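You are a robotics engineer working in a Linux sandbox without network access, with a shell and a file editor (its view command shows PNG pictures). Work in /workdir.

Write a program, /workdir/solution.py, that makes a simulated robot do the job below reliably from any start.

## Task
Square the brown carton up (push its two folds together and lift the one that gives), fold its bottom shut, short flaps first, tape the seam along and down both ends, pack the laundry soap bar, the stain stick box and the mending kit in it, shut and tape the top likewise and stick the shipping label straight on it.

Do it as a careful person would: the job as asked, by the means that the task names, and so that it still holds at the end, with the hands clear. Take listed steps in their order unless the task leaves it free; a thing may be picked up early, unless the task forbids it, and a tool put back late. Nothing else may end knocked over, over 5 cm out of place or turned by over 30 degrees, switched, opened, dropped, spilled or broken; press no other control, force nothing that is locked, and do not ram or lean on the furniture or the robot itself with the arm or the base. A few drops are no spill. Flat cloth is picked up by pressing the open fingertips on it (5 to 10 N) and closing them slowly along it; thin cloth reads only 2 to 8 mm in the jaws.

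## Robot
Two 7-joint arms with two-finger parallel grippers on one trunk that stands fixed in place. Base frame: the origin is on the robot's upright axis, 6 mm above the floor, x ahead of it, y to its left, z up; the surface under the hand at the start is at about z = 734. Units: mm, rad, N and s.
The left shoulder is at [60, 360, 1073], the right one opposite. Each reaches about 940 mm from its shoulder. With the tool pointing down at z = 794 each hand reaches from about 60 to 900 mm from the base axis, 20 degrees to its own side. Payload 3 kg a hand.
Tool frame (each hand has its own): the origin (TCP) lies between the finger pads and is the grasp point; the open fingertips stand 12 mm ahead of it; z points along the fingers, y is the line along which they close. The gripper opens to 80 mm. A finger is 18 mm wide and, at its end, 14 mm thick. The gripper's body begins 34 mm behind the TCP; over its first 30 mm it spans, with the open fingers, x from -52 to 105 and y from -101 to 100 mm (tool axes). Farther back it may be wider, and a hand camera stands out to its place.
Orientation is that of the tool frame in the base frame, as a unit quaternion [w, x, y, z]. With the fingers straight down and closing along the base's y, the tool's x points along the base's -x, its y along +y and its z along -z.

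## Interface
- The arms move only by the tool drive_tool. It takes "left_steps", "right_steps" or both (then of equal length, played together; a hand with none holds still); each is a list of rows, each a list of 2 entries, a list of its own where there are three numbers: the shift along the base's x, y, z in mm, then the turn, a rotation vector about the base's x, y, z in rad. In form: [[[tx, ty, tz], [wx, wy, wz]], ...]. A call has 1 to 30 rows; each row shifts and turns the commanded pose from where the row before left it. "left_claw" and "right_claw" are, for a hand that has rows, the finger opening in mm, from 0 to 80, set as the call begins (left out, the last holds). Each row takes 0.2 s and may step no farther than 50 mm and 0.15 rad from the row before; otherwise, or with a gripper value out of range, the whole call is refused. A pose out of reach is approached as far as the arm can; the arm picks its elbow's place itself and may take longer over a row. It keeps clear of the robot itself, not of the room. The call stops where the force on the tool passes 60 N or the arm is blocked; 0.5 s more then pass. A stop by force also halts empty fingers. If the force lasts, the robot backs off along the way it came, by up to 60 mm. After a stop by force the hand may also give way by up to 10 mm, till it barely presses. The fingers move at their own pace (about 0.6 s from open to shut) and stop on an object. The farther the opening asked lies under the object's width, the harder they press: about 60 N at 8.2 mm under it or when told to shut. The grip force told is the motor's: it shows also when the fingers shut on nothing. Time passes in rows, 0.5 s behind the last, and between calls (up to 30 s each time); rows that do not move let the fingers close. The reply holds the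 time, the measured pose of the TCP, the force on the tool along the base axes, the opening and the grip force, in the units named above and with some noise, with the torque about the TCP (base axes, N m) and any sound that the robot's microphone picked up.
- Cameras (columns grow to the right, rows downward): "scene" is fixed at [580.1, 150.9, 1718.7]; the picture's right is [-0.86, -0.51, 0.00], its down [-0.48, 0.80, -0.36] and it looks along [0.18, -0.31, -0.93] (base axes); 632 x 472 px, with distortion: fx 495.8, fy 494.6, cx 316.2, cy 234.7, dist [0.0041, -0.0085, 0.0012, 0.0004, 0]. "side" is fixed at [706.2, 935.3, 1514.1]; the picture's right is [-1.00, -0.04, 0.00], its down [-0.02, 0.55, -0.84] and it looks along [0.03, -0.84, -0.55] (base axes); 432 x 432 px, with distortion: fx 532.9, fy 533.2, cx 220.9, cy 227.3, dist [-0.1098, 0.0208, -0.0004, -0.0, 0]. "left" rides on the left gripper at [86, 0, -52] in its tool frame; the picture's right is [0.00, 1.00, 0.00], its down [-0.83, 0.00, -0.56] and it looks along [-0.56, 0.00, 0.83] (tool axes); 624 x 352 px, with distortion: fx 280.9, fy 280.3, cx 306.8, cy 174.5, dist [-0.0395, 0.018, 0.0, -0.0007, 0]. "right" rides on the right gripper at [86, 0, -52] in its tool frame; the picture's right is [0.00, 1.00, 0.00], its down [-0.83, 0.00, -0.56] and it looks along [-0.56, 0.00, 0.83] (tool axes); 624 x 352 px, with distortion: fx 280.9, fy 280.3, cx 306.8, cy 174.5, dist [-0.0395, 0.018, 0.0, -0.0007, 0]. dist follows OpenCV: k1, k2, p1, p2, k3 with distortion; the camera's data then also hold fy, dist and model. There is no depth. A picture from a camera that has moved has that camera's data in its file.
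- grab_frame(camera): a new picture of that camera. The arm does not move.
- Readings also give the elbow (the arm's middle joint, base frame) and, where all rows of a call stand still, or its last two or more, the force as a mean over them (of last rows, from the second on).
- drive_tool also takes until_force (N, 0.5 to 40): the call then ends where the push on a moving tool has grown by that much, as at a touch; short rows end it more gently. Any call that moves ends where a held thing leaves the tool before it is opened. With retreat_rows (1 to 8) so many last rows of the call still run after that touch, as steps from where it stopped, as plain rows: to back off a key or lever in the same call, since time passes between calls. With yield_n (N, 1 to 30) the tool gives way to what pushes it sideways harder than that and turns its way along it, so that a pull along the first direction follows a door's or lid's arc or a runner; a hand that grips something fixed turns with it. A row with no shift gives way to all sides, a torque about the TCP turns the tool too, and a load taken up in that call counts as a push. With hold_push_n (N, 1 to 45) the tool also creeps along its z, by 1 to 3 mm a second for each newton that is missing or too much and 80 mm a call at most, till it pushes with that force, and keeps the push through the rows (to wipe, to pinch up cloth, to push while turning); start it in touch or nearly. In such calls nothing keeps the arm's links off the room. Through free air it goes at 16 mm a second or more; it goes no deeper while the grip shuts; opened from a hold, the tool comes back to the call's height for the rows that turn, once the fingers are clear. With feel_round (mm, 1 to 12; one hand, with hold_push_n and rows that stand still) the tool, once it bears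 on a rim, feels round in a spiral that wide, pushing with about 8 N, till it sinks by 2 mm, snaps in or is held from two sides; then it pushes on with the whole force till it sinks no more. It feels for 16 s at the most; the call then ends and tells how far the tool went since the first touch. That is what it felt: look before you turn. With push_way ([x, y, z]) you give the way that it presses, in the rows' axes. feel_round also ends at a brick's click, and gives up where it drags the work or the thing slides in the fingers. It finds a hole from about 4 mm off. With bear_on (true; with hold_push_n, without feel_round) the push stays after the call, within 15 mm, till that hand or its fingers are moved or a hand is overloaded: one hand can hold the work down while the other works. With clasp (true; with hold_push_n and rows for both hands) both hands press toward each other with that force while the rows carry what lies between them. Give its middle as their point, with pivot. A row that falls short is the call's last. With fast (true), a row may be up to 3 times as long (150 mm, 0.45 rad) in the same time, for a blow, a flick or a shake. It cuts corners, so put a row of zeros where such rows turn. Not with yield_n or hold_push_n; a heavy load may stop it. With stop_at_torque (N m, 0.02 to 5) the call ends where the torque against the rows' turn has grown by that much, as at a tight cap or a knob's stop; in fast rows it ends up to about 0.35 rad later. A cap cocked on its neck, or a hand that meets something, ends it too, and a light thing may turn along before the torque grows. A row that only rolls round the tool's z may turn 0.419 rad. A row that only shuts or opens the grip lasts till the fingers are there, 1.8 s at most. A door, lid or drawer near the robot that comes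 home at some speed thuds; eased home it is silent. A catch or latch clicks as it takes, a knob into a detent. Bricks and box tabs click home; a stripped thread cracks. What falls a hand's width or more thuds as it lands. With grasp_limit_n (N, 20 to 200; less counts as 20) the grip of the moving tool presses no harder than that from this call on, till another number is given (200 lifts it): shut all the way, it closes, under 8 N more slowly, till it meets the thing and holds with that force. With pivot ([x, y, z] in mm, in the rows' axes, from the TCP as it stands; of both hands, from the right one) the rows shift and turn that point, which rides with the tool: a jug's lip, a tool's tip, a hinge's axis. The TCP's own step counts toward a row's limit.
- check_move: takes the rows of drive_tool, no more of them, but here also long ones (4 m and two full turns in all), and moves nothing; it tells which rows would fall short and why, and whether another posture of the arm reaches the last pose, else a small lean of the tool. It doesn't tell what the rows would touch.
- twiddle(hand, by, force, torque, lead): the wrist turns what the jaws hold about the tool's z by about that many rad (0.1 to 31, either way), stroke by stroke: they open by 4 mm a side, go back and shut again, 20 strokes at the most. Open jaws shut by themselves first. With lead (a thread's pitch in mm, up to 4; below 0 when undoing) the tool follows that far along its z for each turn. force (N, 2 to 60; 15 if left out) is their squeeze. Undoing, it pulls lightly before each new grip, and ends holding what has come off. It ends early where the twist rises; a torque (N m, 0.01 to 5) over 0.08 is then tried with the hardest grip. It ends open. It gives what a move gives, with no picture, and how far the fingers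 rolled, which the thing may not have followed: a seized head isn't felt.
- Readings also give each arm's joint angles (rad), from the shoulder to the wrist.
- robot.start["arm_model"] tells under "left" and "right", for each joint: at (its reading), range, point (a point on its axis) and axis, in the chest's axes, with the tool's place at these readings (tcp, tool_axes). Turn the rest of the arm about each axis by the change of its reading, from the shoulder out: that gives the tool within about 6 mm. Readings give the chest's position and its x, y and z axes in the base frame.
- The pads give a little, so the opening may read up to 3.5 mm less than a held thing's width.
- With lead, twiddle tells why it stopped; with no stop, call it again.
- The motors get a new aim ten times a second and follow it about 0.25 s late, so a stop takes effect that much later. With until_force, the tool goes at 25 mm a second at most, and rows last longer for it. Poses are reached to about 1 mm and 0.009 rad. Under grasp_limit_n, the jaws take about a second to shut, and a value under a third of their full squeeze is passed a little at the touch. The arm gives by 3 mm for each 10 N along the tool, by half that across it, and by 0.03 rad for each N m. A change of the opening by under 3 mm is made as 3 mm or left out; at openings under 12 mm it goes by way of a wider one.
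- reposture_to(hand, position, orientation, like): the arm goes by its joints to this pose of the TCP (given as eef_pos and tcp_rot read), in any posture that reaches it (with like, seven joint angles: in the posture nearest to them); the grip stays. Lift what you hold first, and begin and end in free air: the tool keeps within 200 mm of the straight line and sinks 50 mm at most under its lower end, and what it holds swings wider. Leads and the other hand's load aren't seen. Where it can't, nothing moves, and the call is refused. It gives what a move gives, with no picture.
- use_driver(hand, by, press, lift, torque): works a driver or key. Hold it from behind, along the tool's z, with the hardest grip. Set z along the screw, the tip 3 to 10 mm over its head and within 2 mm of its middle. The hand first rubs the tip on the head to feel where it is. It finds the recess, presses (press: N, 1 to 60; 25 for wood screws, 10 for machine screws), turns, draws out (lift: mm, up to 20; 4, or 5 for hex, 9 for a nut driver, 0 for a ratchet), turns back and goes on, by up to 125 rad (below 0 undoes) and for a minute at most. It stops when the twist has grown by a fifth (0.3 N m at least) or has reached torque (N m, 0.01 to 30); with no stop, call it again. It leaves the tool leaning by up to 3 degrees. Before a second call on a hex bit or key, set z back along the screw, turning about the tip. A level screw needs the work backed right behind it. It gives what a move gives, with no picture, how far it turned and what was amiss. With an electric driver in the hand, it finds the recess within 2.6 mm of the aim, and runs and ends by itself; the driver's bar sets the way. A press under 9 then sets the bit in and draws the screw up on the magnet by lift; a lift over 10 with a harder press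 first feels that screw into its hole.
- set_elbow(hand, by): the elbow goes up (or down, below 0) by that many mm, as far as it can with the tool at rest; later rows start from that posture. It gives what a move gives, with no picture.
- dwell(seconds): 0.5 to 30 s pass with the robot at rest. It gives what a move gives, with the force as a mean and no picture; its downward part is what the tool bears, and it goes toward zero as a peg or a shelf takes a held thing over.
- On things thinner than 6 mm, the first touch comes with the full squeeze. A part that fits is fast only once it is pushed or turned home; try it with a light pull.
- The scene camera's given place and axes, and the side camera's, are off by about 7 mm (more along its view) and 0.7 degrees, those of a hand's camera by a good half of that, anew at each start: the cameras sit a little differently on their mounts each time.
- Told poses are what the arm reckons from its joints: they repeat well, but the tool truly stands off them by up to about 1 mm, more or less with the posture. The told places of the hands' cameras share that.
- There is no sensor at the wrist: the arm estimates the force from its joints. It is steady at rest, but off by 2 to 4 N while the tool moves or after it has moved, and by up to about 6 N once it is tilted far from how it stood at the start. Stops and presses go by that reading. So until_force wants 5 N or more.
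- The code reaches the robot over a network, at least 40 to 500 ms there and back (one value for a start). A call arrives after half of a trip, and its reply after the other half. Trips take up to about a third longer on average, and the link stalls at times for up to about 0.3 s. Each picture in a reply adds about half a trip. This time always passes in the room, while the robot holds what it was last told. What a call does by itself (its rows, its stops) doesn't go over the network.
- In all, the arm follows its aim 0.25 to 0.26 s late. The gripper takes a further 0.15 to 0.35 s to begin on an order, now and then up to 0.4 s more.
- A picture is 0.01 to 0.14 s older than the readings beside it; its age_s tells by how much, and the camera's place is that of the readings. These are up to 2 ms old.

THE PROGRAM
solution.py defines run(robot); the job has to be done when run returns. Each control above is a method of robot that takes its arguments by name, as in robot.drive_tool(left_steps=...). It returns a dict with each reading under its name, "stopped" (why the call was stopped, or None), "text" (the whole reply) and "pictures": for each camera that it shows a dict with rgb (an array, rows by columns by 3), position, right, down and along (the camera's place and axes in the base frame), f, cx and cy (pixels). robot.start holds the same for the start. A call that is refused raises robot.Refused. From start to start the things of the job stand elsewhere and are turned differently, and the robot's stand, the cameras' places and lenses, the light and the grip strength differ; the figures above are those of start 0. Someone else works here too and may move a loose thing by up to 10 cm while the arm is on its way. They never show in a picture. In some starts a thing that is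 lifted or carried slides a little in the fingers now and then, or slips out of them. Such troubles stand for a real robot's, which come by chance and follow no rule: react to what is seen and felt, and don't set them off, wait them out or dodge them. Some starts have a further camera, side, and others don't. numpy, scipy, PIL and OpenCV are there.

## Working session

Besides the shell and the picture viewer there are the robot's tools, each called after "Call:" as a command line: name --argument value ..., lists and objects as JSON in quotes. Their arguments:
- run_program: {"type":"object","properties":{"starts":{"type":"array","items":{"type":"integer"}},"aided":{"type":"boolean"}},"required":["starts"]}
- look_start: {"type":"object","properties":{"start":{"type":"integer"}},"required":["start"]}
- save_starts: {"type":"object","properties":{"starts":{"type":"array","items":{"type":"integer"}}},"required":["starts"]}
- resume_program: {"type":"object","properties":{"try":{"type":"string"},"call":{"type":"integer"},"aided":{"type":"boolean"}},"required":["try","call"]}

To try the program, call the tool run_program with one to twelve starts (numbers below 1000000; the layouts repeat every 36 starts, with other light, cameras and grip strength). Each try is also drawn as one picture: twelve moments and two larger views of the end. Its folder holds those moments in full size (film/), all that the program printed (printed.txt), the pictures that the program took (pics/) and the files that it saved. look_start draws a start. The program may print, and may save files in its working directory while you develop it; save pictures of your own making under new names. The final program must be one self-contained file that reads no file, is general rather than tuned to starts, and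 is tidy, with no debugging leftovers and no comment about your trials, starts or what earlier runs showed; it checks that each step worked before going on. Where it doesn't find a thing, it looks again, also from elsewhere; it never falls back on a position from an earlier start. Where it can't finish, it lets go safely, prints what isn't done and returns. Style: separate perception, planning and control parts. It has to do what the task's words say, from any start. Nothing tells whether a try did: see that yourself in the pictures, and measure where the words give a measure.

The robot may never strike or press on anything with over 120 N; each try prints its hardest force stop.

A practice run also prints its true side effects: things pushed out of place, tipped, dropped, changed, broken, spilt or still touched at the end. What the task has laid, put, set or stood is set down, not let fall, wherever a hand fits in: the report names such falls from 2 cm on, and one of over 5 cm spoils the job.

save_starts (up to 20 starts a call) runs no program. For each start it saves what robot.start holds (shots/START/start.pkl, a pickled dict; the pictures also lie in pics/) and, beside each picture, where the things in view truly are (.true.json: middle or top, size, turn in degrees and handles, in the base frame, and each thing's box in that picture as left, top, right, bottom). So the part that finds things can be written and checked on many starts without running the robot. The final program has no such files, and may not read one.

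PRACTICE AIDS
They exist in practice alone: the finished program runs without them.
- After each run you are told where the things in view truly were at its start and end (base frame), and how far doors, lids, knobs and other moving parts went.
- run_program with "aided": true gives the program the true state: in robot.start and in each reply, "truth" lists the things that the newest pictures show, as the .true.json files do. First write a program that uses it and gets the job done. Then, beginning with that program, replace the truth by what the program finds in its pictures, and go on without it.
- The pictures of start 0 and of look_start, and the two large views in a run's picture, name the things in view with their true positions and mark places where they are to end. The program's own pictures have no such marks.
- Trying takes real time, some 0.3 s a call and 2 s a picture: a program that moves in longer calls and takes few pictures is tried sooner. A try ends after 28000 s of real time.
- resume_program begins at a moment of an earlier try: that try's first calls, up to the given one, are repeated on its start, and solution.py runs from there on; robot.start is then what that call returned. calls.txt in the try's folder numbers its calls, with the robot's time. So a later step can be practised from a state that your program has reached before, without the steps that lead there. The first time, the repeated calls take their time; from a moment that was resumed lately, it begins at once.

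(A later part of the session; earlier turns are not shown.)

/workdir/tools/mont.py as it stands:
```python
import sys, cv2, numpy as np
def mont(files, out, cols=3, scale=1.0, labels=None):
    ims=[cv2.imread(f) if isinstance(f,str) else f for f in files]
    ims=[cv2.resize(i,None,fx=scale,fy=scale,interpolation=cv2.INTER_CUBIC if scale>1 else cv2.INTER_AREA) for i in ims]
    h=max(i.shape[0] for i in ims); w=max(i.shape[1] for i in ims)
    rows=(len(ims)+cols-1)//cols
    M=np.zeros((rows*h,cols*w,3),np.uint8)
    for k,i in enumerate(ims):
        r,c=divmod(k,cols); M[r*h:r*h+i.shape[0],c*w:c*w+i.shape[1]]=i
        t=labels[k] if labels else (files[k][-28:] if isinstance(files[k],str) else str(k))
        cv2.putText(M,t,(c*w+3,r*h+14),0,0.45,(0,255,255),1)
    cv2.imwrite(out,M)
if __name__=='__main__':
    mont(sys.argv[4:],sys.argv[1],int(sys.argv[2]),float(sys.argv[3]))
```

Call:
run_program --starts '[2123,2124,2125,2126,2127,2128,2129,2130,2131,2132,2133,2134]'

```text
start 2123: the program ran to its end; ended at 1584 s after 701 calls; force stops 0; side effects: none; picture: runs/142_start2123/film.png
truly, at the start (base frame, mm): brown carton middle [661.0, -124.0, 741.0], turned -84.0 degrees; laundry soap bar middle [561.0, 67.0, 756.0], turned 6.0 degrees; brown carton inside top [617.0, -128.0, 828.0], turned -84.0 degrees; stain stick box middle [553.0, 147.0, 757.0], turned 6.0 degrees; mending kit middle [658.0, 153.0, 753.0], turned -84.0 degrees; shipping label middle [764.0, 144.0, 814.0], turned -84.0 degrees; brown carton back bottom flap middle [586.0, -302.0, 751.0], turned to 0.0 degrees (shut 90.0, open 0.0); brown carton back wall middle [679.0, -293.0, 751.0], turned to 178.0 degrees (shut 90.0, open 0.0); brown carton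 front bottom flap middle [568.0, -133.0, 741.0], turned to 0.0 degrees (shut 90.0, open 0.0); brown carton left bottom flap middle [568.0, -98.0, 748.0], turned to 0.0 degrees (shut 90.0, open 0.0); brown carton left wall middle [658.0, -89.0, 748.0], turned to 2.0 degrees (shut 90.0, open 0.0); brown carton back top flap middle [772.0, -283.0, 751.0], turned to 0.0 degrees (shut 90.0, open 0.0); label feeder middle [790.0, 146.0, 777.0], turned -84.0 degrees; brown carton front top flap middle [755.0, -114.0, 741.0], turned to 0.0 degrees (shut 90.0, open 0.0); brown carton left top flap middle [747.0, -79.0, 748.0], turned to 0.0 degrees (shut 90.0, open 0.0); blue tape gun middle [730.0, -555.0, 768.0], turned 16.0 degrees
truly, at the end (base frame, mm): brown carton middle [694.0, 19.0, 792.0], turned -10.0 degrees; laundry soap bar middle [658.0, -74.0, 762.0], turned 80.0 degrees; brown carton inside top [680.0, -66.0, 747.0], turned -10.0 degrees; stain stick box middle [702.0, -98.0, 763.0], turned 82.0 degrees; mending kit middle [671.0, -102.0, 794.0], turned 82.0 degrees; shipping label middle [688.0, -23.0, 844.0], turned -99.0 degrees
truly, parts that move: brown carton back bottom flap turns from 90 (shut) to 0 (open) degrees: 0 at the start, -0.2 to 90.3 on the way, 90 at the end; brown carton back wall turns from 90 (shut) to 0 (open) degrees: 178 at the start, 45 to 178 on the way, 91.9 at the end; brown carton front bottom flap turns from 90 (shut) to 0 (open) degrees: 0 at the start, 0 to 90.4 on the way, 90 at the end; brown carton left bottom flap turns from 90 (shut) to 0 (open) degrees: 0 at the start, 0 to 152.8 on the way, 89.7 at the end; brown carton left wall turns from 90 (shut) to 0 (open) degrees: 2 at the start, 2 to 135 on the way,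 88.1 at the end; brown carton back top flap turns from 90 (shut) to 0 (open) degrees: 0 at the start, -0.1 to 90.3 on the way, 90.2 at the end; brown carton front top flap turns from 90 (shut) to 0 (open) degrees: 0 at the start, 0 to 90.3 on the way, 90.2 at the end; brown carton left top flap turns from 90 (shut) to 0 (open) degrees: 0 at the start, -1.5 to 152.1 on the way, 91.1 at the end

start 2124: the program ran to its end; ended at 1588 s after 718 calls; force stops 0; side effects: none; picture: runs/142_start2124/film.png
truly, at the start (base frame, mm): brown carton middle [716.0, -137.0, 735.0], turned -95.0 degrees; laundry soap bar middle [659.0, 50.0, 751.0], turned -174.0 degrees; brown carton inside top [671.0, -133.0, 822.0], turned -95.0 degrees; stain stick box middle [668.0, 144.0, 752.0], turned 12.0 degrees; mending kit middle [778.0, 85.0, 748.0], turned -120.0 degrees; shipping label middle [893.0, 109.0, 809.0], turned -104.0 degrees; brown carton back bottom flap middle [607.0, -297.0, 745.0], turned to 0.0 degrees (shut 90.0, open 0.0); brown carton back wall middle [700.0, -306.0, 745.0], turned to 178.0 degrees (shut 90.0, open 0.0); brown carton front bottom flap middle [622.0, -128.0, 735.0], turned to 0.0 degrees (shut 90.0, open 0.0); brown carton left bottom flap middle [629.0, -94.0, 742.0], turned to 0.0 degrees (shut 90.0, open 0.0); brown carton left wall middle [719.0, -102.0, 742.0], turned to 2.0 degrees (shut 90.0, open 0.0); brown carton back top flap middle [794.0, -314.0, 745.0], turned to 0.0 degrees (shut 90.0, open 0.0); brown carton front top flap middle [809.0, -145.0, 735.0], turned to 0.0 degrees (shut 90.0, open 0.0); brown carton left top flap middle [808.0, -110.0, 742.0], turned to 0.0 degrees (shut 90.0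, open 0.0); blue tape gun middle [757.0, -561.0, 763.0], turned 14.0 degrees
truly, at the end (base frame, mm): brown carton middle [683.0, -139.0, 786.0], turned 170.0 degrees; laundry soap bar middle [715.0, -71.0, 756.0], turned -100.0 degrees; brown carton inside top [699.0, -54.0, 742.0], turned 170.0 degrees; stain stick box middle [667.0, -78.0, 757.0], turned 80.0 degrees; mending kit middle [684.0, -88.0, 789.0], turned -99.0 degrees; shipping label middle [703.0, -7.0, 839.0], turned -99.0 degrees
truly, parts that move: brown carton back bottom flap turns from 90 (shut) to 0 (open) degrees: 0 at the start, -0.2 to 90.3 on the way, 90 at the end; brown carton back wall turns from 90 (shut) to 0 (open) degrees: 178 at the start, 45 to 178 on the way, 92.2 at the end; brown carton front bottom flap turns from 90 (shut) to 0 (open) degrees: 0 at the start, 0 to 90.3 on the way, 90 at the end; brown carton left bottom flap turns from 90 (shut) to 0 (open) degrees: 0 at the start, 0 to 149.9 on the way, 89.7 at the end; brown carton left wall turns from 90 (shut) to 0 (open) degrees: 2 at the start, 2 to 135 on the way, 87.8 at the end; brown carton back top flap turns from 90 (shut) to 0 (open) degrees: 0 at the start, -0.1 to 90.3 on the way, 90.2 at the end; brown carton front top flap turns from 90 (shut) to 0 (open) degrees: 0 at the start, 0 to 90.3 on the way, 90.2 at the end; brown carton left top flap turns from 90 (shut) to 0 (open) degrees: 0 at the start, 0 to 148.4 on the way, 89.9 at the end

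start 2125: the program ran to its end; ended at 67 s after 40 calls; force stops 0; side effects: none; picture: runs/142_start2125/film.png
truly, at the start (base frame, mm): brown carton middle [583.0, 7.0, 751.0], turned -93.0 degrees; laundry soap bar middle [420.0, 140.0, 766.0], turned -88.0 degrees; brown carton inside top [539.0, 9.0, 838.0], turned -93.0 degrees; stain stick box middle [450.0, 238.0, 767.0], turned 16.0 degrees; mending kit middle [571.0, 213.0, 763.0], turned -86.0 degrees; shipping label middle [675.0, 251.0, 824.0], turned -109.0 degrees; brown carton back bottom flap middle [481.0, -158.0, 761.0], turned to 0.0 degrees (shut 90.0, open 0.0); brown carton front bottom flap middle [490.0, 12.0, 751.0], turned to 0.0 degrees (shut 90.0, open 0.0); brown carton back wall middle [575.0, -163.0, 761.0], turned to 178.0 degrees (shut 90.0, open 0.0); brown carton left bottom flap middle [495.0, 47.0, 758.0], turned to 0.0 degrees (shut 90.0, open 0.0); brown carton left wall middle [585.0, 42.0, 758.0], turned to 2.0 degrees (shut 90.0, open 0.0); label feeder middle [700.0, 243.0, 787.0], turned -109.0 degrees; brown carton back top flap middle [668.0, -168.0, 761.0], turned to 0.0 degrees (shut 90.0, open 0.0); brown carton front top flap middle [677.0, 2.0, 751.0], turned to 0.0 degrees (shut 90.0, open 0.0); brown carton left top flap middle [675.0, 37.0, 758.0], turned to 0.0 degrees (shut 90.0, open 0.0); blue tape gun middle [648.0, -374.0, 778.0], turned 9.0 degrees
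truly, at the end (base frame, mm): brown carton middle [583.0, 7.0, 751.0], turned -93.0 degrees; laundry soap bar middle [420.0, 140.0, 766.0], turned -88.0 degrees; brown carton inside top [539.0, 9.0, 838.0], turned -93.0 degrees; stain stick box middle [450.0, 238.0, 767.0], turned 16.0 degrees; mending kit middle [571.0, 213.0, 763.0], turned -86.0 degrees; shipping label middle [675.0, 251.0, 824.0], turned -109.0 degrees
truly, parts that move: brown carton back bottom flap turns from 90 (shut) to 0 (open) degrees: 0 at the start, 0 to 0 on the way, 0 at the end; brown carton front bottom flap turns from 90 (shut) to 0 (open) degrees: 0 at the start, 0 to 0 on the way, 0 at the end; brown carton back wall turns from 90 (shut) to 0 (open) degrees: 178 at the start, 178 to 178 on the way, 178 at the end; brown carton left bottom flap turns from 90 (shut) to 0 (open) degrees: 0 at the start, 0 to 0 on the way, 0 at the end; brown carton left wall turns from 90 (shut) to 0 (open) degrees: 2 at the start, 2 to 2 on the way, 2 at the end; brown carton back top flap turns from 90 (shut) to 0 (open) degrees: 0 at the start, 0 to 0 on the way, 0 at the end; brown carton front top flap turns from 90 (shut) to 0 (open) degrees: 0 at the start, 0 to 0 on the way, 0 at the end; brown carton left top flap turns from 90 (shut) to 0 (open) degrees: 0 at the start, 0 to 0 on the way, 0 at the end
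Stopped: the laundry soap bar was not found. Not done: find the things; square the carton up; stand it bottom up; fold the bottom's short flaps; fold the bottom's long flaps; tape the bottom; turn the carton over; pack the goods; fold the top's short flaps; fold the top's long flaps; tape the top; stick the label on; put the tape gun back.

start 2126: the program ran to its end; ended at 1653 s after 749 calls; force stops 1, the hardest at 81 N; side effects: none; picture: runs/142_start2126/film.png
truly, at the start (base frame, mm): brown carton middle [602.0, -132.0, 735.0], turned -84.0 degrees; laundry soap bar middle [576.0, 73.0, 750.0], turned 175.0 degrees; brown carton inside top [557.0, -137.0, 821.0], turned -84.0 degrees; stain stick box middle [439.0, 116.0, 751.0], turned -74.0 degrees; mending kit middle [608.0, 188.0, 747.0], turned -167.0 degrees; shipping label middle [728.0, 148.0, 808.0], turned -100.0 degrees; brown carton back bottom flap middle [525.0, -310.0, 744.0], turned to 0.0 degrees (shut 90.0, open 0.0); brown carton back wall middle [618.0, -301.0, 744.0], turned to 178.0 degrees (shut 90.0, open 0.0); brown carton back top flap middle [712.0, -292.0, 744.0], turned to 0.0 degrees (shut 90.0, open 0.0); brown carton front bottom flap middle [508.0, -141.0, 735.0], turned to 0.0 degrees (shut 90.0, open 0.0); brown carton left bottom flap middle [509.0, -106.0, 741.0], turned to 0.0 degrees (shut 90.0, open 0.0); brown carton left wall middle [598.0, -97.0, 741.0], turned to 2.0 degrees (shut 90.0, open 0.0); label feeder middle [754.0, 144.0, 770.0], turned -100.0 degrees; brown carton front top flap middle [695.0, -123.0, 735.0], turned to 0.0 degrees (shut 90.0, open 0.0); brown carton left top flap middle [688.0, -88.0, 741.0], turned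 to 0.0 degrees (shut 90.0, open 0.0); blue tape gun middle [752.0, -485.0, 762.0], turned 3.0 degrees
truly, at the end (base frame, mm): brown carton middle [672.0, 22.0, 785.0], turned -11.0 degrees; laundry soap bar middle [633.0, -77.0, 756.0], turned -99.0 degrees; brown carton inside top [656.0, -63.0, 741.0], turned -11.0 degrees; stain stick box middle [677.0, -96.0, 756.0], turned 81.0 degrees; mending kit middle [647.0, -97.0, 788.0], turned -99.0 degrees; shipping label middle [804.0, 64.0, 808.0], turned -40.0 degrees
truly, parts that move: brown carton back bottom flap turns from 90 (shut) to 0 (open) degrees: 0 at the start, -0.1 to 90.3 on the way, 90 at the end; brown carton back wall turns from 90 (shut) to 0 (open) degrees: 178 at the start, 45 to 178 on the way, 92.2 at the end; brown carton back top flap turns from 90 (shut) to 0 (open) degrees: 0 at the start, -0.9 to 90.4 on the way, 90.4 at the end; brown carton front bottom flap turns from 90 (shut) to 0 (open) degrees: 0 at the start, 0 to 90.3 on the way, 90 at the end; brown carton left bottom flap turns from 90 (shut) to 0 (open) degrees: 0 at the start, 0 to 153.4 on the way, 89.7 at the end; brown carton left wall turns from 90 (shut) to 0 (open) degrees: 2 at the start, 2 to 135 on the way, 87.8 at the end; brown carton front top flap turns from 90 (shut) to 0 (open) degrees: 0 at the start, 0 to 90.3 on the way, 90.3 at the end; brown carton left top flap turns from 90 (shut) to 0 (open) degrees: 0 at the start, -0.8 to 152.4 on the way, 91.4 at the end
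Stopped: stopped in row 16 (left hand): the force on the tool passed its limit at 81 N (the readings are from after the stop); the commanded pose is now the measured one. Not done: stick the label on; put the tape gun back.

start 2127: the program ran to its end; ended at 581 s after 197 calls; force stops 0; side effects: none; picture: runs/142_start2127/film.png
truly, at the start (base frame, mm): brown carton middle [733.0, -156.0, 733.0], turned -93.0 degrees; laundry soap bar middle [771.0, 35.0, 748.0], turned -1.0 degrees; brown carton inside top [688.0, -153.0, 820.0], turned -93.0 degrees; stain stick box middle [643.0, 35.0, 749.0], turned 3.0 degrees; mending kit middle [716.0, 131.0, 745.0], turned -55.0 degrees; shipping label middle [920.0, 140.0, 806.0], turned -70.0 degrees; brown carton back bottom flap middle [630.0, -320.0, 743.0], turned to 0.0 degrees (shut 90.0, open 0.0); brown carton right bottom flap middle [632.0, -356.0, 736.0], turned to -0.0 degrees (shut 90.0, open 0.0); brown carton front bottom flap middle [639.0, -151.0, 733.0], turned to 0.0 degrees (shut 90.0, open 0.0); brown carton left bottom flap middle [645.0, -116.0, 740.0], turned to 0.0 degrees (shut 90.0, open 0.0); brown carton back wall middle [724.0, -325.0, 743.0], turned to 178.0 degrees (shut 90.0, open 0.0); brown carton right wall middle [722.0, -361.0, 736.0], turned to 2.0 degrees (shut 90.0, open 0.0); brown carton left wall middle [735.0, -121.0, 740.0], turned to 2.0 degrees (shut 90.0, open 0.0); label feeder middle [945.0, 149.0, 769.0], turned -70.0 degrees
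truly, at the end (base frame, mm): brown carton middle [685.0, -233.0, 868.0], turned -11.0 degrees; laundry soap bar middle [771.0, 35.0, 748.0], turned -1.0 degrees; brown carton inside top [701.0, -148.0, 912.0], turned -11.0 degrees; stain stick box middle [641.0, 67.0, 749.0], turned 3.0 degrees; mending kit middle [716.0, 131.0, 745.0], turned -55.0 degrees; shipping label middle [920.0, 140.0, 806.0], turned -70.0 degrees
truly, parts that move: brown carton back bottom flap turns from 90 (shut) to 0 (open) degrees: 0 at the start, 0 to 90.3 on the way, 53.4 at the end; brown carton right bottom flap turns from 90 (shut) to 0 (open) degrees: -0 at the start, -0 to 150 on the way, 89.9 at the end; brown carton front bottom flap turns from 90 (shut) to 0 (open) degrees: 0 at the start, -0.3 to 90.3 on the way, 53.4 at the end; brown carton left bottom flap turns from 90 (shut) to 0 (open) degrees: 0 at the start, 0 to 152.6 on the way, 91.5 at the end; brown carton back wall turns from 90 (shut) to 0 (open) degrees: 178 at the start, 45 to 178 on the way, 92.3 at the end; brown carton right wall turns from 90 (shut) to 0 (open) degrees: 2 at the start, 2 to 135 on the way, 87.7 at the end; brown carton left wall turns from 90 (shut) to 0 (open) degrees: 2 at the start, 2 to 135 on the way, 87.7 at the end; brown carton right top flap turns from 90 (shut) to 0 (open) degrees: -0 at the start, -0.1 to -0 on the way, -0.1 at the end
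Stopped: no way was found to shift the tape gun. Not done: tape the bottom; turn the carton over; pack the goods; fold the top's short flaps; fold the top's long flaps; tape the top; stick the label on; put the tape gun back.

start 2128: the program ran to its end; ended at 1743 s after 717 calls; force stops 0; side effects: none; picture: runs/142_start2128/film.png
truly, at the start (base frame, mm): brown carton middle [639.0, -221.0, 748.0], turned -103.0 degrees; laundry soap bar middle [577.0, -14.0, 763.0], turned 161.0 degrees; brown carton inside top [596.0, -211.0, 835.0], turned -103.0 degrees; stain stick box middle [554.0, 94.0, 764.0], turned 159.0 degrees; mending kit middle [661.0, 114.0, 760.0], turned -93.0 degrees; shipping label middle [759.0, 27.0, 822.0], turned -103.0 degrees; label feeder middle [785.0, 21.0, 784.0], turned -103.0 degrees; brown carton back wall middle [601.0, -387.0, 758.0], turned to 178.0 degrees (shut 90.0, open 0.0); brown carton back bottom flap middle [510.0, -366.0, 758.0], turned to 0.0 degrees (shut 90.0, open 0.0); brown carton right wall middle [593.0, -421.0, 751.0], turned to 2.0 degrees (shut 90.0, open 0.0); brown carton back top flap middle [692.0, -408.0, 758.0], turned to 0.0 degrees (shut 90.0, open 0.0); brown carton front bottom flap middle [548.0, -200.0, 748.0], turned to 0.0 degrees (shut 90.0, open 0.0); brown carton left wall middle [647.0, -187.0, 755.0], turned to 2.0 degrees (shut 90.0, open 0.0); brown carton left bottom flap middle [559.0, -167.0, 755.0], turned to 0.0 degrees (shut 90.0, open 0.0); brown carton front top flap middle [730.0, -242.0, 748.0], turned to 0.0 degrees (shut 90.0, open 0.0); brown carton left top flap middle [735.0, -207.0, 755.0], turned to 0.0 degrees (shut 90.0, open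 0.0)
truly, at the end (base frame, mm): brown carton middle [696.0, -226.0, 799.0], turned 164.0 degrees; laundry soap bar middle [692.0, -148.0, 769.0], turned 76.0 degrees; stain stick box middle [733.0, -174.0, 770.0], turned -104.0 degrees; shipping label middle [726.0, -98.0, 851.0], turned -104.0 degrees
truly, parts that move: brown carton back wall turns from 90 (shut) to 0 (open) degrees: 178 at the start, 45 to 178 on the way, 92 at the end; brown carton back bottom flap turns from 90 (shut) to 0 (open) degrees: 0 at the start, -0.2 to 90.3 on the way, 90 at the end; brown carton right wall turns from 90 (shut) to 0 (open) degrees: 2 at the start, 2 to 135 on the way, 88 at the end; brown carton back top flap turns from 90 (shut) to 0 (open) degrees: 0 at the start, -0.1 to 90.4 on the way, 90.3 at the end; brown carton front bottom flap turns from 90 (shut) to 0 (open) degrees: 0 at the start, 0 to 90.3 on the way, 90 at the end; brown carton left wall turns from 90 (shut) to 0 (open) degrees: 2 at the start, 2 to 135 on the way, 88 at the end; brown carton left bottom flap turns from 90 (shut) to 0 (open) degrees: 0 at the start, 0 to 151.6 on the way, 89.7 at the end; brown carton front top flap turns from 90 (shut) to 0 (open) degrees: 0 at the start, -0.7 to 90.3 on the way, 90.2 at the end

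start 2129: the program ran to its end; ended at 1210 s after 533 calls; force stops 0; side effects: none; picture: runs/142_start2129/film.png
truly, at the start (base frame, mm): brown carton middle [677.0, -107.0, 746.0], turned -87.0 degrees; laundry soap bar middle [543.0, 58.0, 761.0], turned 34.0 degrees; brown carton inside top [633.0, -109.0, 832.0], turned -87.0 degrees; stain stick box middle [539.0, 174.0, 762.0], turned -4.0 degrees; mending kit middle [695.0, 101.0, 758.0], turned 112.0 degrees; shipping label middle [794.0, 155.0, 819.0], turned -87.0 degrees; brown carton back bottom flap middle [592.0, -281.0, 755.0], turned to 0.0 degrees (shut 90.0, open 0.0); brown carton back wall middle [686.0, -276.0, 755.0], turned to 178.0 degrees (shut 90.0, open 0.0); brown carton front bottom flap middle [583.0, -111.0, 746.0], turned to 0.0 degrees (shut 90.0, open 0.0); brown carton right bottom flap middle [598.0, -316.0, 749.0], turned to -0.0 degrees (shut 90.0, open 0.0); brown carton left bottom flap middle [586.0, -76.0, 752.0], turned to 0.0 degrees (shut 90.0, open 0.0); brown carton right wall middle [687.0, -312.0, 749.0], turned to 2.0 degrees (shut 90.0, open 0.0); brown carton left wall middle [675.0, -71.0, 752.0], turned to 2.0 degrees (shut 90.0, open 0.0); brown carton back top flap middle [779.0, -272.0, 755.0], turned to 0.0 degrees (shut 90.0, open 0.0); brown carton front top flap middle [771.0, -102.0, 746.0], turned to 0.0 degrees (shut 90.0, open 0.0); brown carton right top flap middle [777.0, -307.0, 749.0], turned to -0.0 degrees (shut 90.0, open 0.0)
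truly, at the end (base frame, mm): brown carton middle [679.0, -149.0, 796.0], turned 170.0 degrees; laundry soap bar middle [666.0, -68.0, 767.0], turned 80.0 degrees; brown carton inside top [694.0, -63.0, 752.0], turned 170.0 degrees; stain stick box middle [711.0, -95.0, 767.0], turned 82.0 degrees; mending kit middle [678.0, -98.0, 799.0], turned -99.0 degrees; shipping label middle [695.0, -19.0, 849.0], turned -99.0 degrees
truly, parts that move: brown carton back bottom flap turns from 90 (shut) to 0 (open) degrees: 0 at the start, -0.1 to 90.3 on the way, 90 at the end; brown carton back wall turns from 90 (shut) to 0 (open) degrees: 178 at the start, 45 to 178 on the way, 92.2 at the end; brown carton front bottom flap turns from 90 (shut) to 0 (open) degrees: 0 at the start, -0.1 to 90.3 on the way, 90 at the end; brown carton right bottom flap turns from 90 (shut) to 0 (open) degrees: -0 at the start, -0 to 152.7 on the way, 89.7 at the end; brown carton left bottom flap turns from 90 (shut) to 0 (open) degrees: 0 at the start, 0 to 151.6 on the way, 89.7 at the end; brown carton right wall turns from 90 (shut) to 0 (open) degrees: 2 at the start, 2 to 135 on the way, 87.8 at the end; brown carton left wall turns from 90 (shut) to 0 (open) degrees: 2 at the start, 2 to 135 on the way, 87.8 at the end; brown carton back top flap turns from 90 (shut) to 0 (open) degrees: 0 at the start, -0.3 to 90.3 on the way, 90.2 at the end

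start 2130: the program ran to its end; ended at 1272 s after 579 calls; force stops 0; side effects: none; picture: runs/142_start2130/film.png
truly, at the start (base frame, mm): brown carton middle [725.0, -70.0, 745.0], turned -94.0 degrees; laundry soap bar middle [719.0, 110.0, 760.0], turned 167.0 degrees; brown carton inside top [680.0, -67.0, 831.0], turned -94.0 degrees; stain stick box middle [627.0, 218.0, 761.0], turned -135.0 degrees; mending kit middle [769.0, 202.0, 757.0], turned -94.0 degrees; shipping label middle [873.0, 175.0, 818.0], turned -94.0 degrees; brown carton back bottom flap middle [619.0, -233.0, 754.0], turned to 0.0 degrees (shut 90.0, open 0.0); brown carton front bottom flap middle [631.0, -64.0, 745.0], turned to 0.0 degrees (shut 90.0, open 0.0); brown carton right bottom flap middle [620.0, -268.0, 748.0], turned to -0.0 degrees (shut 90.0, open 0.0); brown carton left bottom flap middle [637.0, -29.0, 751.0], turned to 0.0 degrees (shut 90.0, open 0.0); brown carton back wall middle [712.0, -240.0, 754.0], turned to 178.0 degrees (shut 90.0, open 0.0); brown carton left wall middle [727.0, -35.0, 751.0], turned to 2.0 degrees (shut 90.0, open 0.0); brown carton back top flap middle [806.0, -246.0, 754.0], turned to 0.0 degrees (shut 90.0, open 0.0); brown carton front top flap middle [818.0, -77.0, 745.0], turned to 0.0 degrees (shut 90.0, open 0.0); brown carton left top flap middle [817.0, -42.0, 751.0], turned to 0.0 degrees (shut 90.0, open 0.0)
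truly, at the end (base frame, mm): brown carton middle [699.0, 27.0, 795.0], turned -10.0 degrees; laundry soap bar middle [710.0, -71.0, 766.0], turned 80.0 degrees; brown carton inside top [684.0, -58.0, 751.0], turned -10.0 degrees; stain stick box middle [658.0, -81.0, 767.0], turned -101.0 degrees; mending kit middle [688.0, -95.0, 798.0], turned -99.0 degrees; shipping label middle [692.0, -13.0, 848.0], turned -99.0 degrees
truly, parts that move: brown carton back bottom flap turns from 90 (shut) to 0 (open) degrees: 0 at the start, -0.1 to 90.3 on the way, 90 at the end; brown carton front bottom flap turns from 90 (shut) to 0 (open) degrees: 0 at the start, 0 to 90.3 on the way, 90 at the end; brown carton right bottom flap turns from 90 (shut) to 0 (open) degrees: -0 at the start, -0 to 150.6 on the way, 89.7 at the end; brown carton left bottom flap turns from 90 (shut) to 0 (open) degrees: 0 at the start, 0 to 151.3 on the way, 89.7 at the end; brown carton back wall turns from 90 (shut) to 0 (open) degrees: 178 at the start, 45 to 178 on the way, 91.7 at the end; brown carton left wall turns from 90 (shut) to 0 (open) degrees: 2 at the start, 2 to 135 on the way, 88.3 at the end; brown carton back top flap turns from 90 (shut) to 0 (open) degrees: 0 at the start, -0.4 to 90.4 on the way, 90.2 at the end; brown carton front top flap turns from 90 (shut) to 0 (open) degrees: 0 at the start, 0 to 90.3 on the way, 90.2 at the end

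start 2131: the program ran to its end; ended at 435 s after 155 calls; force stops 1, the hardest at 60 N; side effects: none; picture: runs/142_start2131/film.png
truly, at the start (base frame, mm): brown carton middle [540.0, -235.0, 735.0], turned -87.0 degrees; laundry soap bar middle [470.0, -1.0, 751.0], turned 158.0 degrees; brown carton inside top [495.0, -238.0, 822.0], turned -87.0 degrees; stain stick box middle [527.0, 78.0, 752.0], turned 177.0 degrees; mending kit middle [616.0, -24.0, 748.0], turned -24.0 degrees; shipping label middle [791.0, -1.0, 809.0], turned -83.0 degrees; brown carton front bottom flap middle [446.0, -240.0, 735.0], turned to 0.0 degrees (shut 90.0, open 0.0); brown carton left bottom flap middle [448.0, -205.0, 742.0], turned to 0.0 degrees (shut 90.0, open 0.0); brown carton back bottom flap middle [454.0, -410.0, 745.0], turned to 0.0 degrees (shut 90.0, open 0.0); brown carton left wall middle [538.0, -200.0, 742.0], turned to 2.0 degrees (shut 90.0, open 0.0); brown carton back wall middle [548.0, -405.0, 745.0], turned to 178.0 degrees (shut 90.0, open 0.0); brown carton left top flap middle [628.0, -196.0, 742.0], turned to 0.0 degrees (shut 90.0, open 0.0); brown carton front top flap middle [634.0, -231.0, 735.0], turned to 0.0 degrees (shut 90.0, open 0.0); brown carton back top flap middle [642.0, -400.0, 745.0], turned to 0.0 degrees (shut 90.0, open 0.0); label feeder middle [817.0, 2.0, 771.0], turned -83.0 degrees; blue tape gun middle [607.0, -587.0, 763.0], turned 6.0 degrees
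truly, at the end (base frame, mm): brown carton middle [539.0, -154.0, 870.0], turned -165.0 degrees; laundry soap bar middle [470.0, -1.0, 751.0], turned 158.0 degrees; brown carton inside top [561.0, -238.0, 915.0], turned -165.0 degrees; stain stick box middle [527.0, 78.0, 752.0], turned 177.0 degrees; mending kit middle [616.0, -24.0, 748.0], turned -24.0 degrees; shipping label middle [791.0, -1.0, 809.0], turned -83.0 degrees; brown carton back bottom flap middle [568.0, -290.0, 946.0], turned to 53.4 degrees (shut 90.0, open 0.0); brown carton right bottom flap middle [482.0, -260.0, 916.0], turned to 90.5 degrees (shut 90.0, open 0.0); brown carton right wall middle [440.0, -270.0, 870.0], turned to 87.7 degrees (shut 90.0, open 0.0); brown carton back wall middle [577.0, -324.0, 870.0], turned to 92.3 degrees (shut 90.0, open 0.0); brown carton right top flap middle [441.0, -270.0, 780.0], turned to 1.3 degrees (shut 90.0, open 0.0); brown carton back top flap middle [577.0, -323.0, 776.0], turned to 1.1 degrees (shut 90.0, open 0.0)
truly, parts that move: brown carton front bottom flap turns from 90 (shut) to 0 (open) degrees: 0 at the start, 0 to 90.3 on the way, 53.4 at the end; brown carton left bottom flap turns from 90 (shut) to 0 (open) degrees: 0 at the start, 0 to 152.1 on the way, 91 at the end; brown carton back bottom flap turns from 90 (shut) to 0 (open) degrees: 0 at the start, -0.5 to 90.3 on the way, 53.4 at the end; brown carton left wall turns from 90 (shut) to 0 (open) degrees: 2 at the start, 2 to 135 on the way, 87.7 at the end; brown carton back wall turns from 90 (shut) to 0 (open) degrees: 178 at the start, 45 to 178 on the way, 92.3 at the end; brown carton left top flap turns from 90 (shut) to 0 (open) degrees: 0 at the start, 0 to 0.9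 on the way, 0.9 at the end; brown carton front top flap turns from 90 (shut) to 0 (open) degrees: 0 at the start, -1 to 0.3 on the way, -0.1 at the end; brown carton back top flap turns from 90 (shut) to 0 (open) degrees: 0 at the start, -0.7 to 1.6 on the way, 1.1 at the end
Stopped: no way was found to shift the tape gun. Not done: tape the bottom; turn the carton over; pack the goods; fold the top's short flaps; fold the top's long flaps; tape the top; stick the label on; put the tape gun back.

start 2132: the program ran to its end; ended at 1330 s after 581 calls; force stops 0; side effects: none; picture: runs/142_start2132/film.png
truly, at the start (base frame, mm): brown carton middle [600.0, -112.0, 741.0], turned -70.0 degrees; laundry soap bar middle [608.0, 75.0, 756.0], turned -8.0 degrees; brown carton inside top [559.0, -127.0, 828.0], turned -70.0 degrees; stain stick box middle [502.0, 192.0, 757.0], turned -120.0 degrees; mending kit middle [597.0, 182.0, 753.0], turned -89.0 degrees; shipping label middle [736.0, 168.0, 814.0], turned -90.0 degrees; brown carton back bottom flap middle [572.0, -304.0, 751.0], turned to 0.0 degrees (shut 90.0, open 0.0); brown carton front bottom flap middle [513.0, -145.0, 741.0], turned to 0.0 degrees (shut 90.0, open 0.0); brown carton right bottom flap middle [588.0, -335.0, 744.0], turned to -0.0 degrees (shut 90.0, open 0.0); brown carton back wall middle [660.0, -271.0, 751.0], turned to 178.0 degrees (shut 90.0, open 0.0); brown carton left bottom flap middle [504.0, -110.0, 748.0], turned to 0.0 degrees (shut 90.0, open 0.0); brown carton left wall middle [588.0, -79.0, 748.0], turned to 2.0 degrees (shut 90.0, open 0.0); label feeder middle [762.0, 168.0, 777.0], turned -90.0 degrees; brown carton back top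 flap middle [748.0, -238.0, 751.0], turned to 0.0 degrees (shut 90.0, open 0.0); brown carton front top flap middle [688.0, -79.0, 741.0], turned to 0.0 degrees (shut 90.0, open 0.0); brown carton left top flap middle [672.0, -48.0, 748.0], turned to 0.0 degrees (shut 90.0, open 0.0)
truly, at the end (base frame, mm): brown carton middle [675.0, -151.0, 792.0], turned 170.0 degrees; laundry soap bar middle [662.0, -72.0, 762.0], turned -100.0 degrees; brown carton inside top [690.0, -66.0, 747.0], turned 170.0 degrees; stain stick box middle [708.0, -97.0, 763.0], turned -98.0 degrees; mending kit middle [675.0, -99.0, 794.0], turned 82.0 degrees; shipping label middle [691.0, -21.0, 844.0], turned -99.0 degrees; blue tape gun middle [663.0, -533.0, 768.0], turned 20.0 degrees
truly, parts that move: brown carton back bottom flap turns from 90 (shut) to 0 (open) degrees: 0 at the start, -0.2 to 90.3 on the way, 90 at the end; brown carton front bottom flap turns from 90 (shut) to 0 (open) degrees: 0 at the start, 0 to 90.3 on the way, 90 at the end; brown carton right bottom flap turns from 90 (shut) to 0 (open) degrees: -0 at the start, -0 to 152.5 on the way, 89.7 at the end; brown carton back wall turns from 90 (shut) to 0 (open) degrees: 178 at the start, 45 to 178 on the way, 92.1 at the end; brown carton left bottom flap turns from 90 (shut) to 0 (open) degrees: 0 at the start, 0 to 151.8 on the way, 89.7 at the end; brown carton left wall turns from 90 (shut) to 0 (open) degrees: 2 at the start, 2 to 135 on the way, 87.9 at the end; brown carton back top flap turns from 90 (shut) to 0 (open) degrees: 0 at the start, -0.6 to 90.3 on the way, 90.2 at the end; brown carton front top flap turns from 90 (shut) to 0 (open) degrees: 0 at the start, 0 to 90.3 on the way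, 90.2 at the end

start 2133: the program ran to its end; ended at 1368 s after 617 calls; force stops 0; side effects: none; picture: runs/142_start2133/film.png
truly, at the start (base frame, mm): laundry soap bar middle [642.0, -47.0, 760.0], turned 124.0 degrees; brown carton inside top [735.0, -237.0, 831.0], turned -98.0 degrees; stain stick box middle [631.0, 48.0, 761.0], turned -7.0 degrees; mending kit middle [745.0, -23.0, 757.0], turned -82.0 degrees; shipping label middle [837.0, 18.0, 818.0], turned -95.0 degrees; brown carton back bottom flap middle [662.0, -398.0, 755.0], turned to 0.0 degrees (shut 90.0, open 0.0); brown carton right bottom flap middle [660.0, -433.0, 748.0], turned to -0.0 degrees (shut 90.0, open 0.0); brown carton front bottom flap middle [686.0, -230.0, 745.0], turned to 0.0 degrees (shut 90.0, open 0.0); brown carton left bottom flap middle [695.0, -196.0, 752.0], turned to 0.0 degrees (shut 90.0, open 0.0); brown carton back wall middle [754.0, -411.0, 755.0], turned to 178.0 degrees (shut 90.0, open 0.0); brown carton right wall middle [749.0, -446.0, 748.0], turned to 2.0 degrees (shut 90.0, open 0.0); brown carton left wall middle [784.0, -208.0, 752.0], turned to 2.0 degrees (shut 90.0, open 0.0); brown carton back top flap middle [847.0, -425.0, 755.0], turned to 0.0 degrees (shut 90.0, open 0.0); brown carton right top flap middle [838.0, -459.0, 748.0], turned to -0.0 degrees (shut 90.0, open 0.0)
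truly, at the end (base frame, mm): brown carton middle [732.0, -48.0, 795.0], turned -14.0 degrees; laundry soap bar middle [688.0, -144.0, 766.0], turned -104.0 degrees; brown carton inside top [710.0, -132.0, 751.0], turned -14.0 degrees; stain stick box middle [730.0, -168.0, 767.0], turned -104.0 degrees; mending kit middle [700.0, -169.0, 798.0], turned 77.0 degrees; shipping label middle [721.0, -89.0, 848.0], turned -104.0 degrees
truly, parts that move: brown carton back bottom flap turns from 90 (shut) to 0 (open) degrees: 0 at the start, -0.1 to 90.3 on the way, 90 at the end; brown carton right bottom flap turns from 90 (shut) to 0 (open) degrees: -0 at the start, -0 to 153.6 on the way, 89.7 at the end; brown carton front bottom flap turns from 90 (shut) to 0 (open) degrees: 0 at the start, 0 to 90.3 on the way, 90 at the end; brown carton left bottom flap turns from 90 (shut) to 0 (open) degrees: 0 at the start, 0 to 151.7 on the way, 89.7 at the end; brown carton back wall turns from 90 (shut) to 0 (open) degrees: 178 at the start, 45 to 178 on the way, 92.2 at the end; brown carton right wall turns from 90 (shut) to 0 (open) degrees: 2 at the start, 2 to 135 on the way, 87.8 at the end; brown carton left wall turns from 90 (shut) to 0 (open) degrees: 2 at the start, 2 to 135 on the way, 87.8 at the end; brown carton back top flap turns from 90 (shut) to 0 (open) degrees: 0 at the start, 0 to 90.3 on the way, 90.2 at the end

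start 2134: the program ran to its end; ended at 1683 s after 740 calls; force stops 0; side effects: none; picture: runs/142_start2134/film.png
truly, at the start (base frame, mm): brown carton middle [715.0, -168.0, 743.0], turned -89.0 degrees; laundry soap bar middle [786.0, 20.0, 758.0], turned 3.0 degrees; brown carton inside top [670.0, -169.0, 830.0], turned -89.0 degrees; stain stick box middle [601.0, 137.0, 759.0], turned 2.0 degrees; mending kit middle [624.0, 56.0, 755.0], turned 157.0 degrees; shipping label middle [812.0, 120.0, 816.0], turned -88.0 degrees; brown carton back bottom flap middle [625.0, -340.0, 753.0], turned to 0.0 degrees (shut 90.0, open 0.0); brown carton right bottom flap middle [630.0, -375.0, 746.0], turned to -0.0 degrees (shut 90.0, open 0.0); brown carton back wall middle [719.0, -338.0, 753.0], turned to 178.0 degrees (shut 90.0, open 0.0); label feeder middle [838.0, 121.0, 779.0], turned -88.0 degrees; brown carton front bottom flap middle [621.0, -170.0, 743.0], turned to 0.0 degrees (shut 90.0, open 0.0); brown carton right wall middle [720.0, -373.0, 746.0], turned to 2.0 degrees (shut 90.0, open 0.0); brown carton left bottom flap middle [624.0, -135.0, 750.0], turned to 0.0 degrees (shut 90.0, open 0.0); brown carton left wall middle [714.0, -133.0, 750.0], turned to 2.0 degrees (shut 90.0, open 0.0); brown carton back top flap middle [813.0, -335.0, 753.0], turned to 0.0 degrees (shut 90.0, open 0.0); brown carton right top flap middle [810.0, -371.0, 746.0], turned to -0.0 degrees (shut 90.0, open 0.0)
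truly, at the end (base frame, mm): brown carton middle [706.0, 18.0, 794.0], turned -10.0 degrees; laundry soap bar middle [668.0, -86.0, 764.0], turned 80.0 degrees; brown carton inside top [691.0, -68.0, 749.0], turned -10.0 degrees; stain stick box middle [715.0, -101.0, 765.0], turned 82.0 degrees; mending kit middle [680.0, -104.0, 796.0], turned 82.0 degrees; shipping label middle [698.0, -24.0, 846.0], turned -99.0 degrees
truly, parts that move: brown carton back bottom flap turns from 90 (shut) to 0 (open) degrees: 0 at the start, -0.1 to 90.3 on the way, 90 at the end; brown carton right bottom flap turns from 90 (shut) to 0 (open) degrees: -0 at the start, -0 to 152.6 on the way, 89.7 at the end; brown carton back wall turns from 90 (shut) to 0 (open) degrees: 178 at the start, 45 to 178 on the way, 92.2 at the end; brown carton front bottom flap turns from 90 (shut) to 0 (open) degrees: 0 at the start, -0.3 to 90.3 on the way, 90 at the end; brown carton right wall turns from 90 (shut) to 0 (open) degrees: 2 at the start, 2 to 135 on the way, 87.8 at the end; brown carton left bottom flap turns from 90 (shut) to 0 (open) degrees: 0 at the start, 0 to 151.4 on the way, 89.7 at the end; brown carton left wall turns from 90 (shut) to 0 (open) degrees: 2 at the start, 2 to 135 on the way, 87.8 at the end; brown carton back top flap turns from 90 (shut) to 0 (open) degrees: 0 at the start, -1.2 to 90.3 on the way, 90.2 at the end
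```

```bash
cd /workdir; for r in 2125 2126 2127 2131; do echo; echo $r; ls runs/142_start$r/pics | grep png | sort -n | tail -32 | tr '\n' ' ' | sed 's/_left.png/l/g;s/_right.png/r/g'; done; P=runs/142_start2125/pics; ./py tools/mont.py /tmp/m.png 4 0.5 $(ls $P/*_left.png | sort -n | head -12)
```

```text
2125
000l 000r 000_scene.png 000_side.png 004l 005r 008l 009r 013l 014r 025l 029l 033l 036l 040l 044l 048l 
2126
433l 437l 440l 443r 462l 465l 468l 471r 499l 502l 505l 514l 517l 520l 523r 637r 675r 694r 706l 707r 719l 720r 732l 733r 742r 785l 786r 789r 792r 797l 800l 803l 
2127
014r 037l 041r 060l 064r 077l 081r 092l 095l 099l 104l 107r 111l 112r 114l 131l 132r 144l 145r 148l 161l 162r 175l 176r 187l 188r 200l 201r 213r 225r 228r 231r 
2131
000r 000_scene.png 000_side.png 003l 004r 008l 009r 012l 013r 036l 040r 044l 045r 048l 070l 071r 084l 085r 088l 102l 103r 116l 117r 130l 131r 144l 145r 156r 159r 177r 180r 183r 
```

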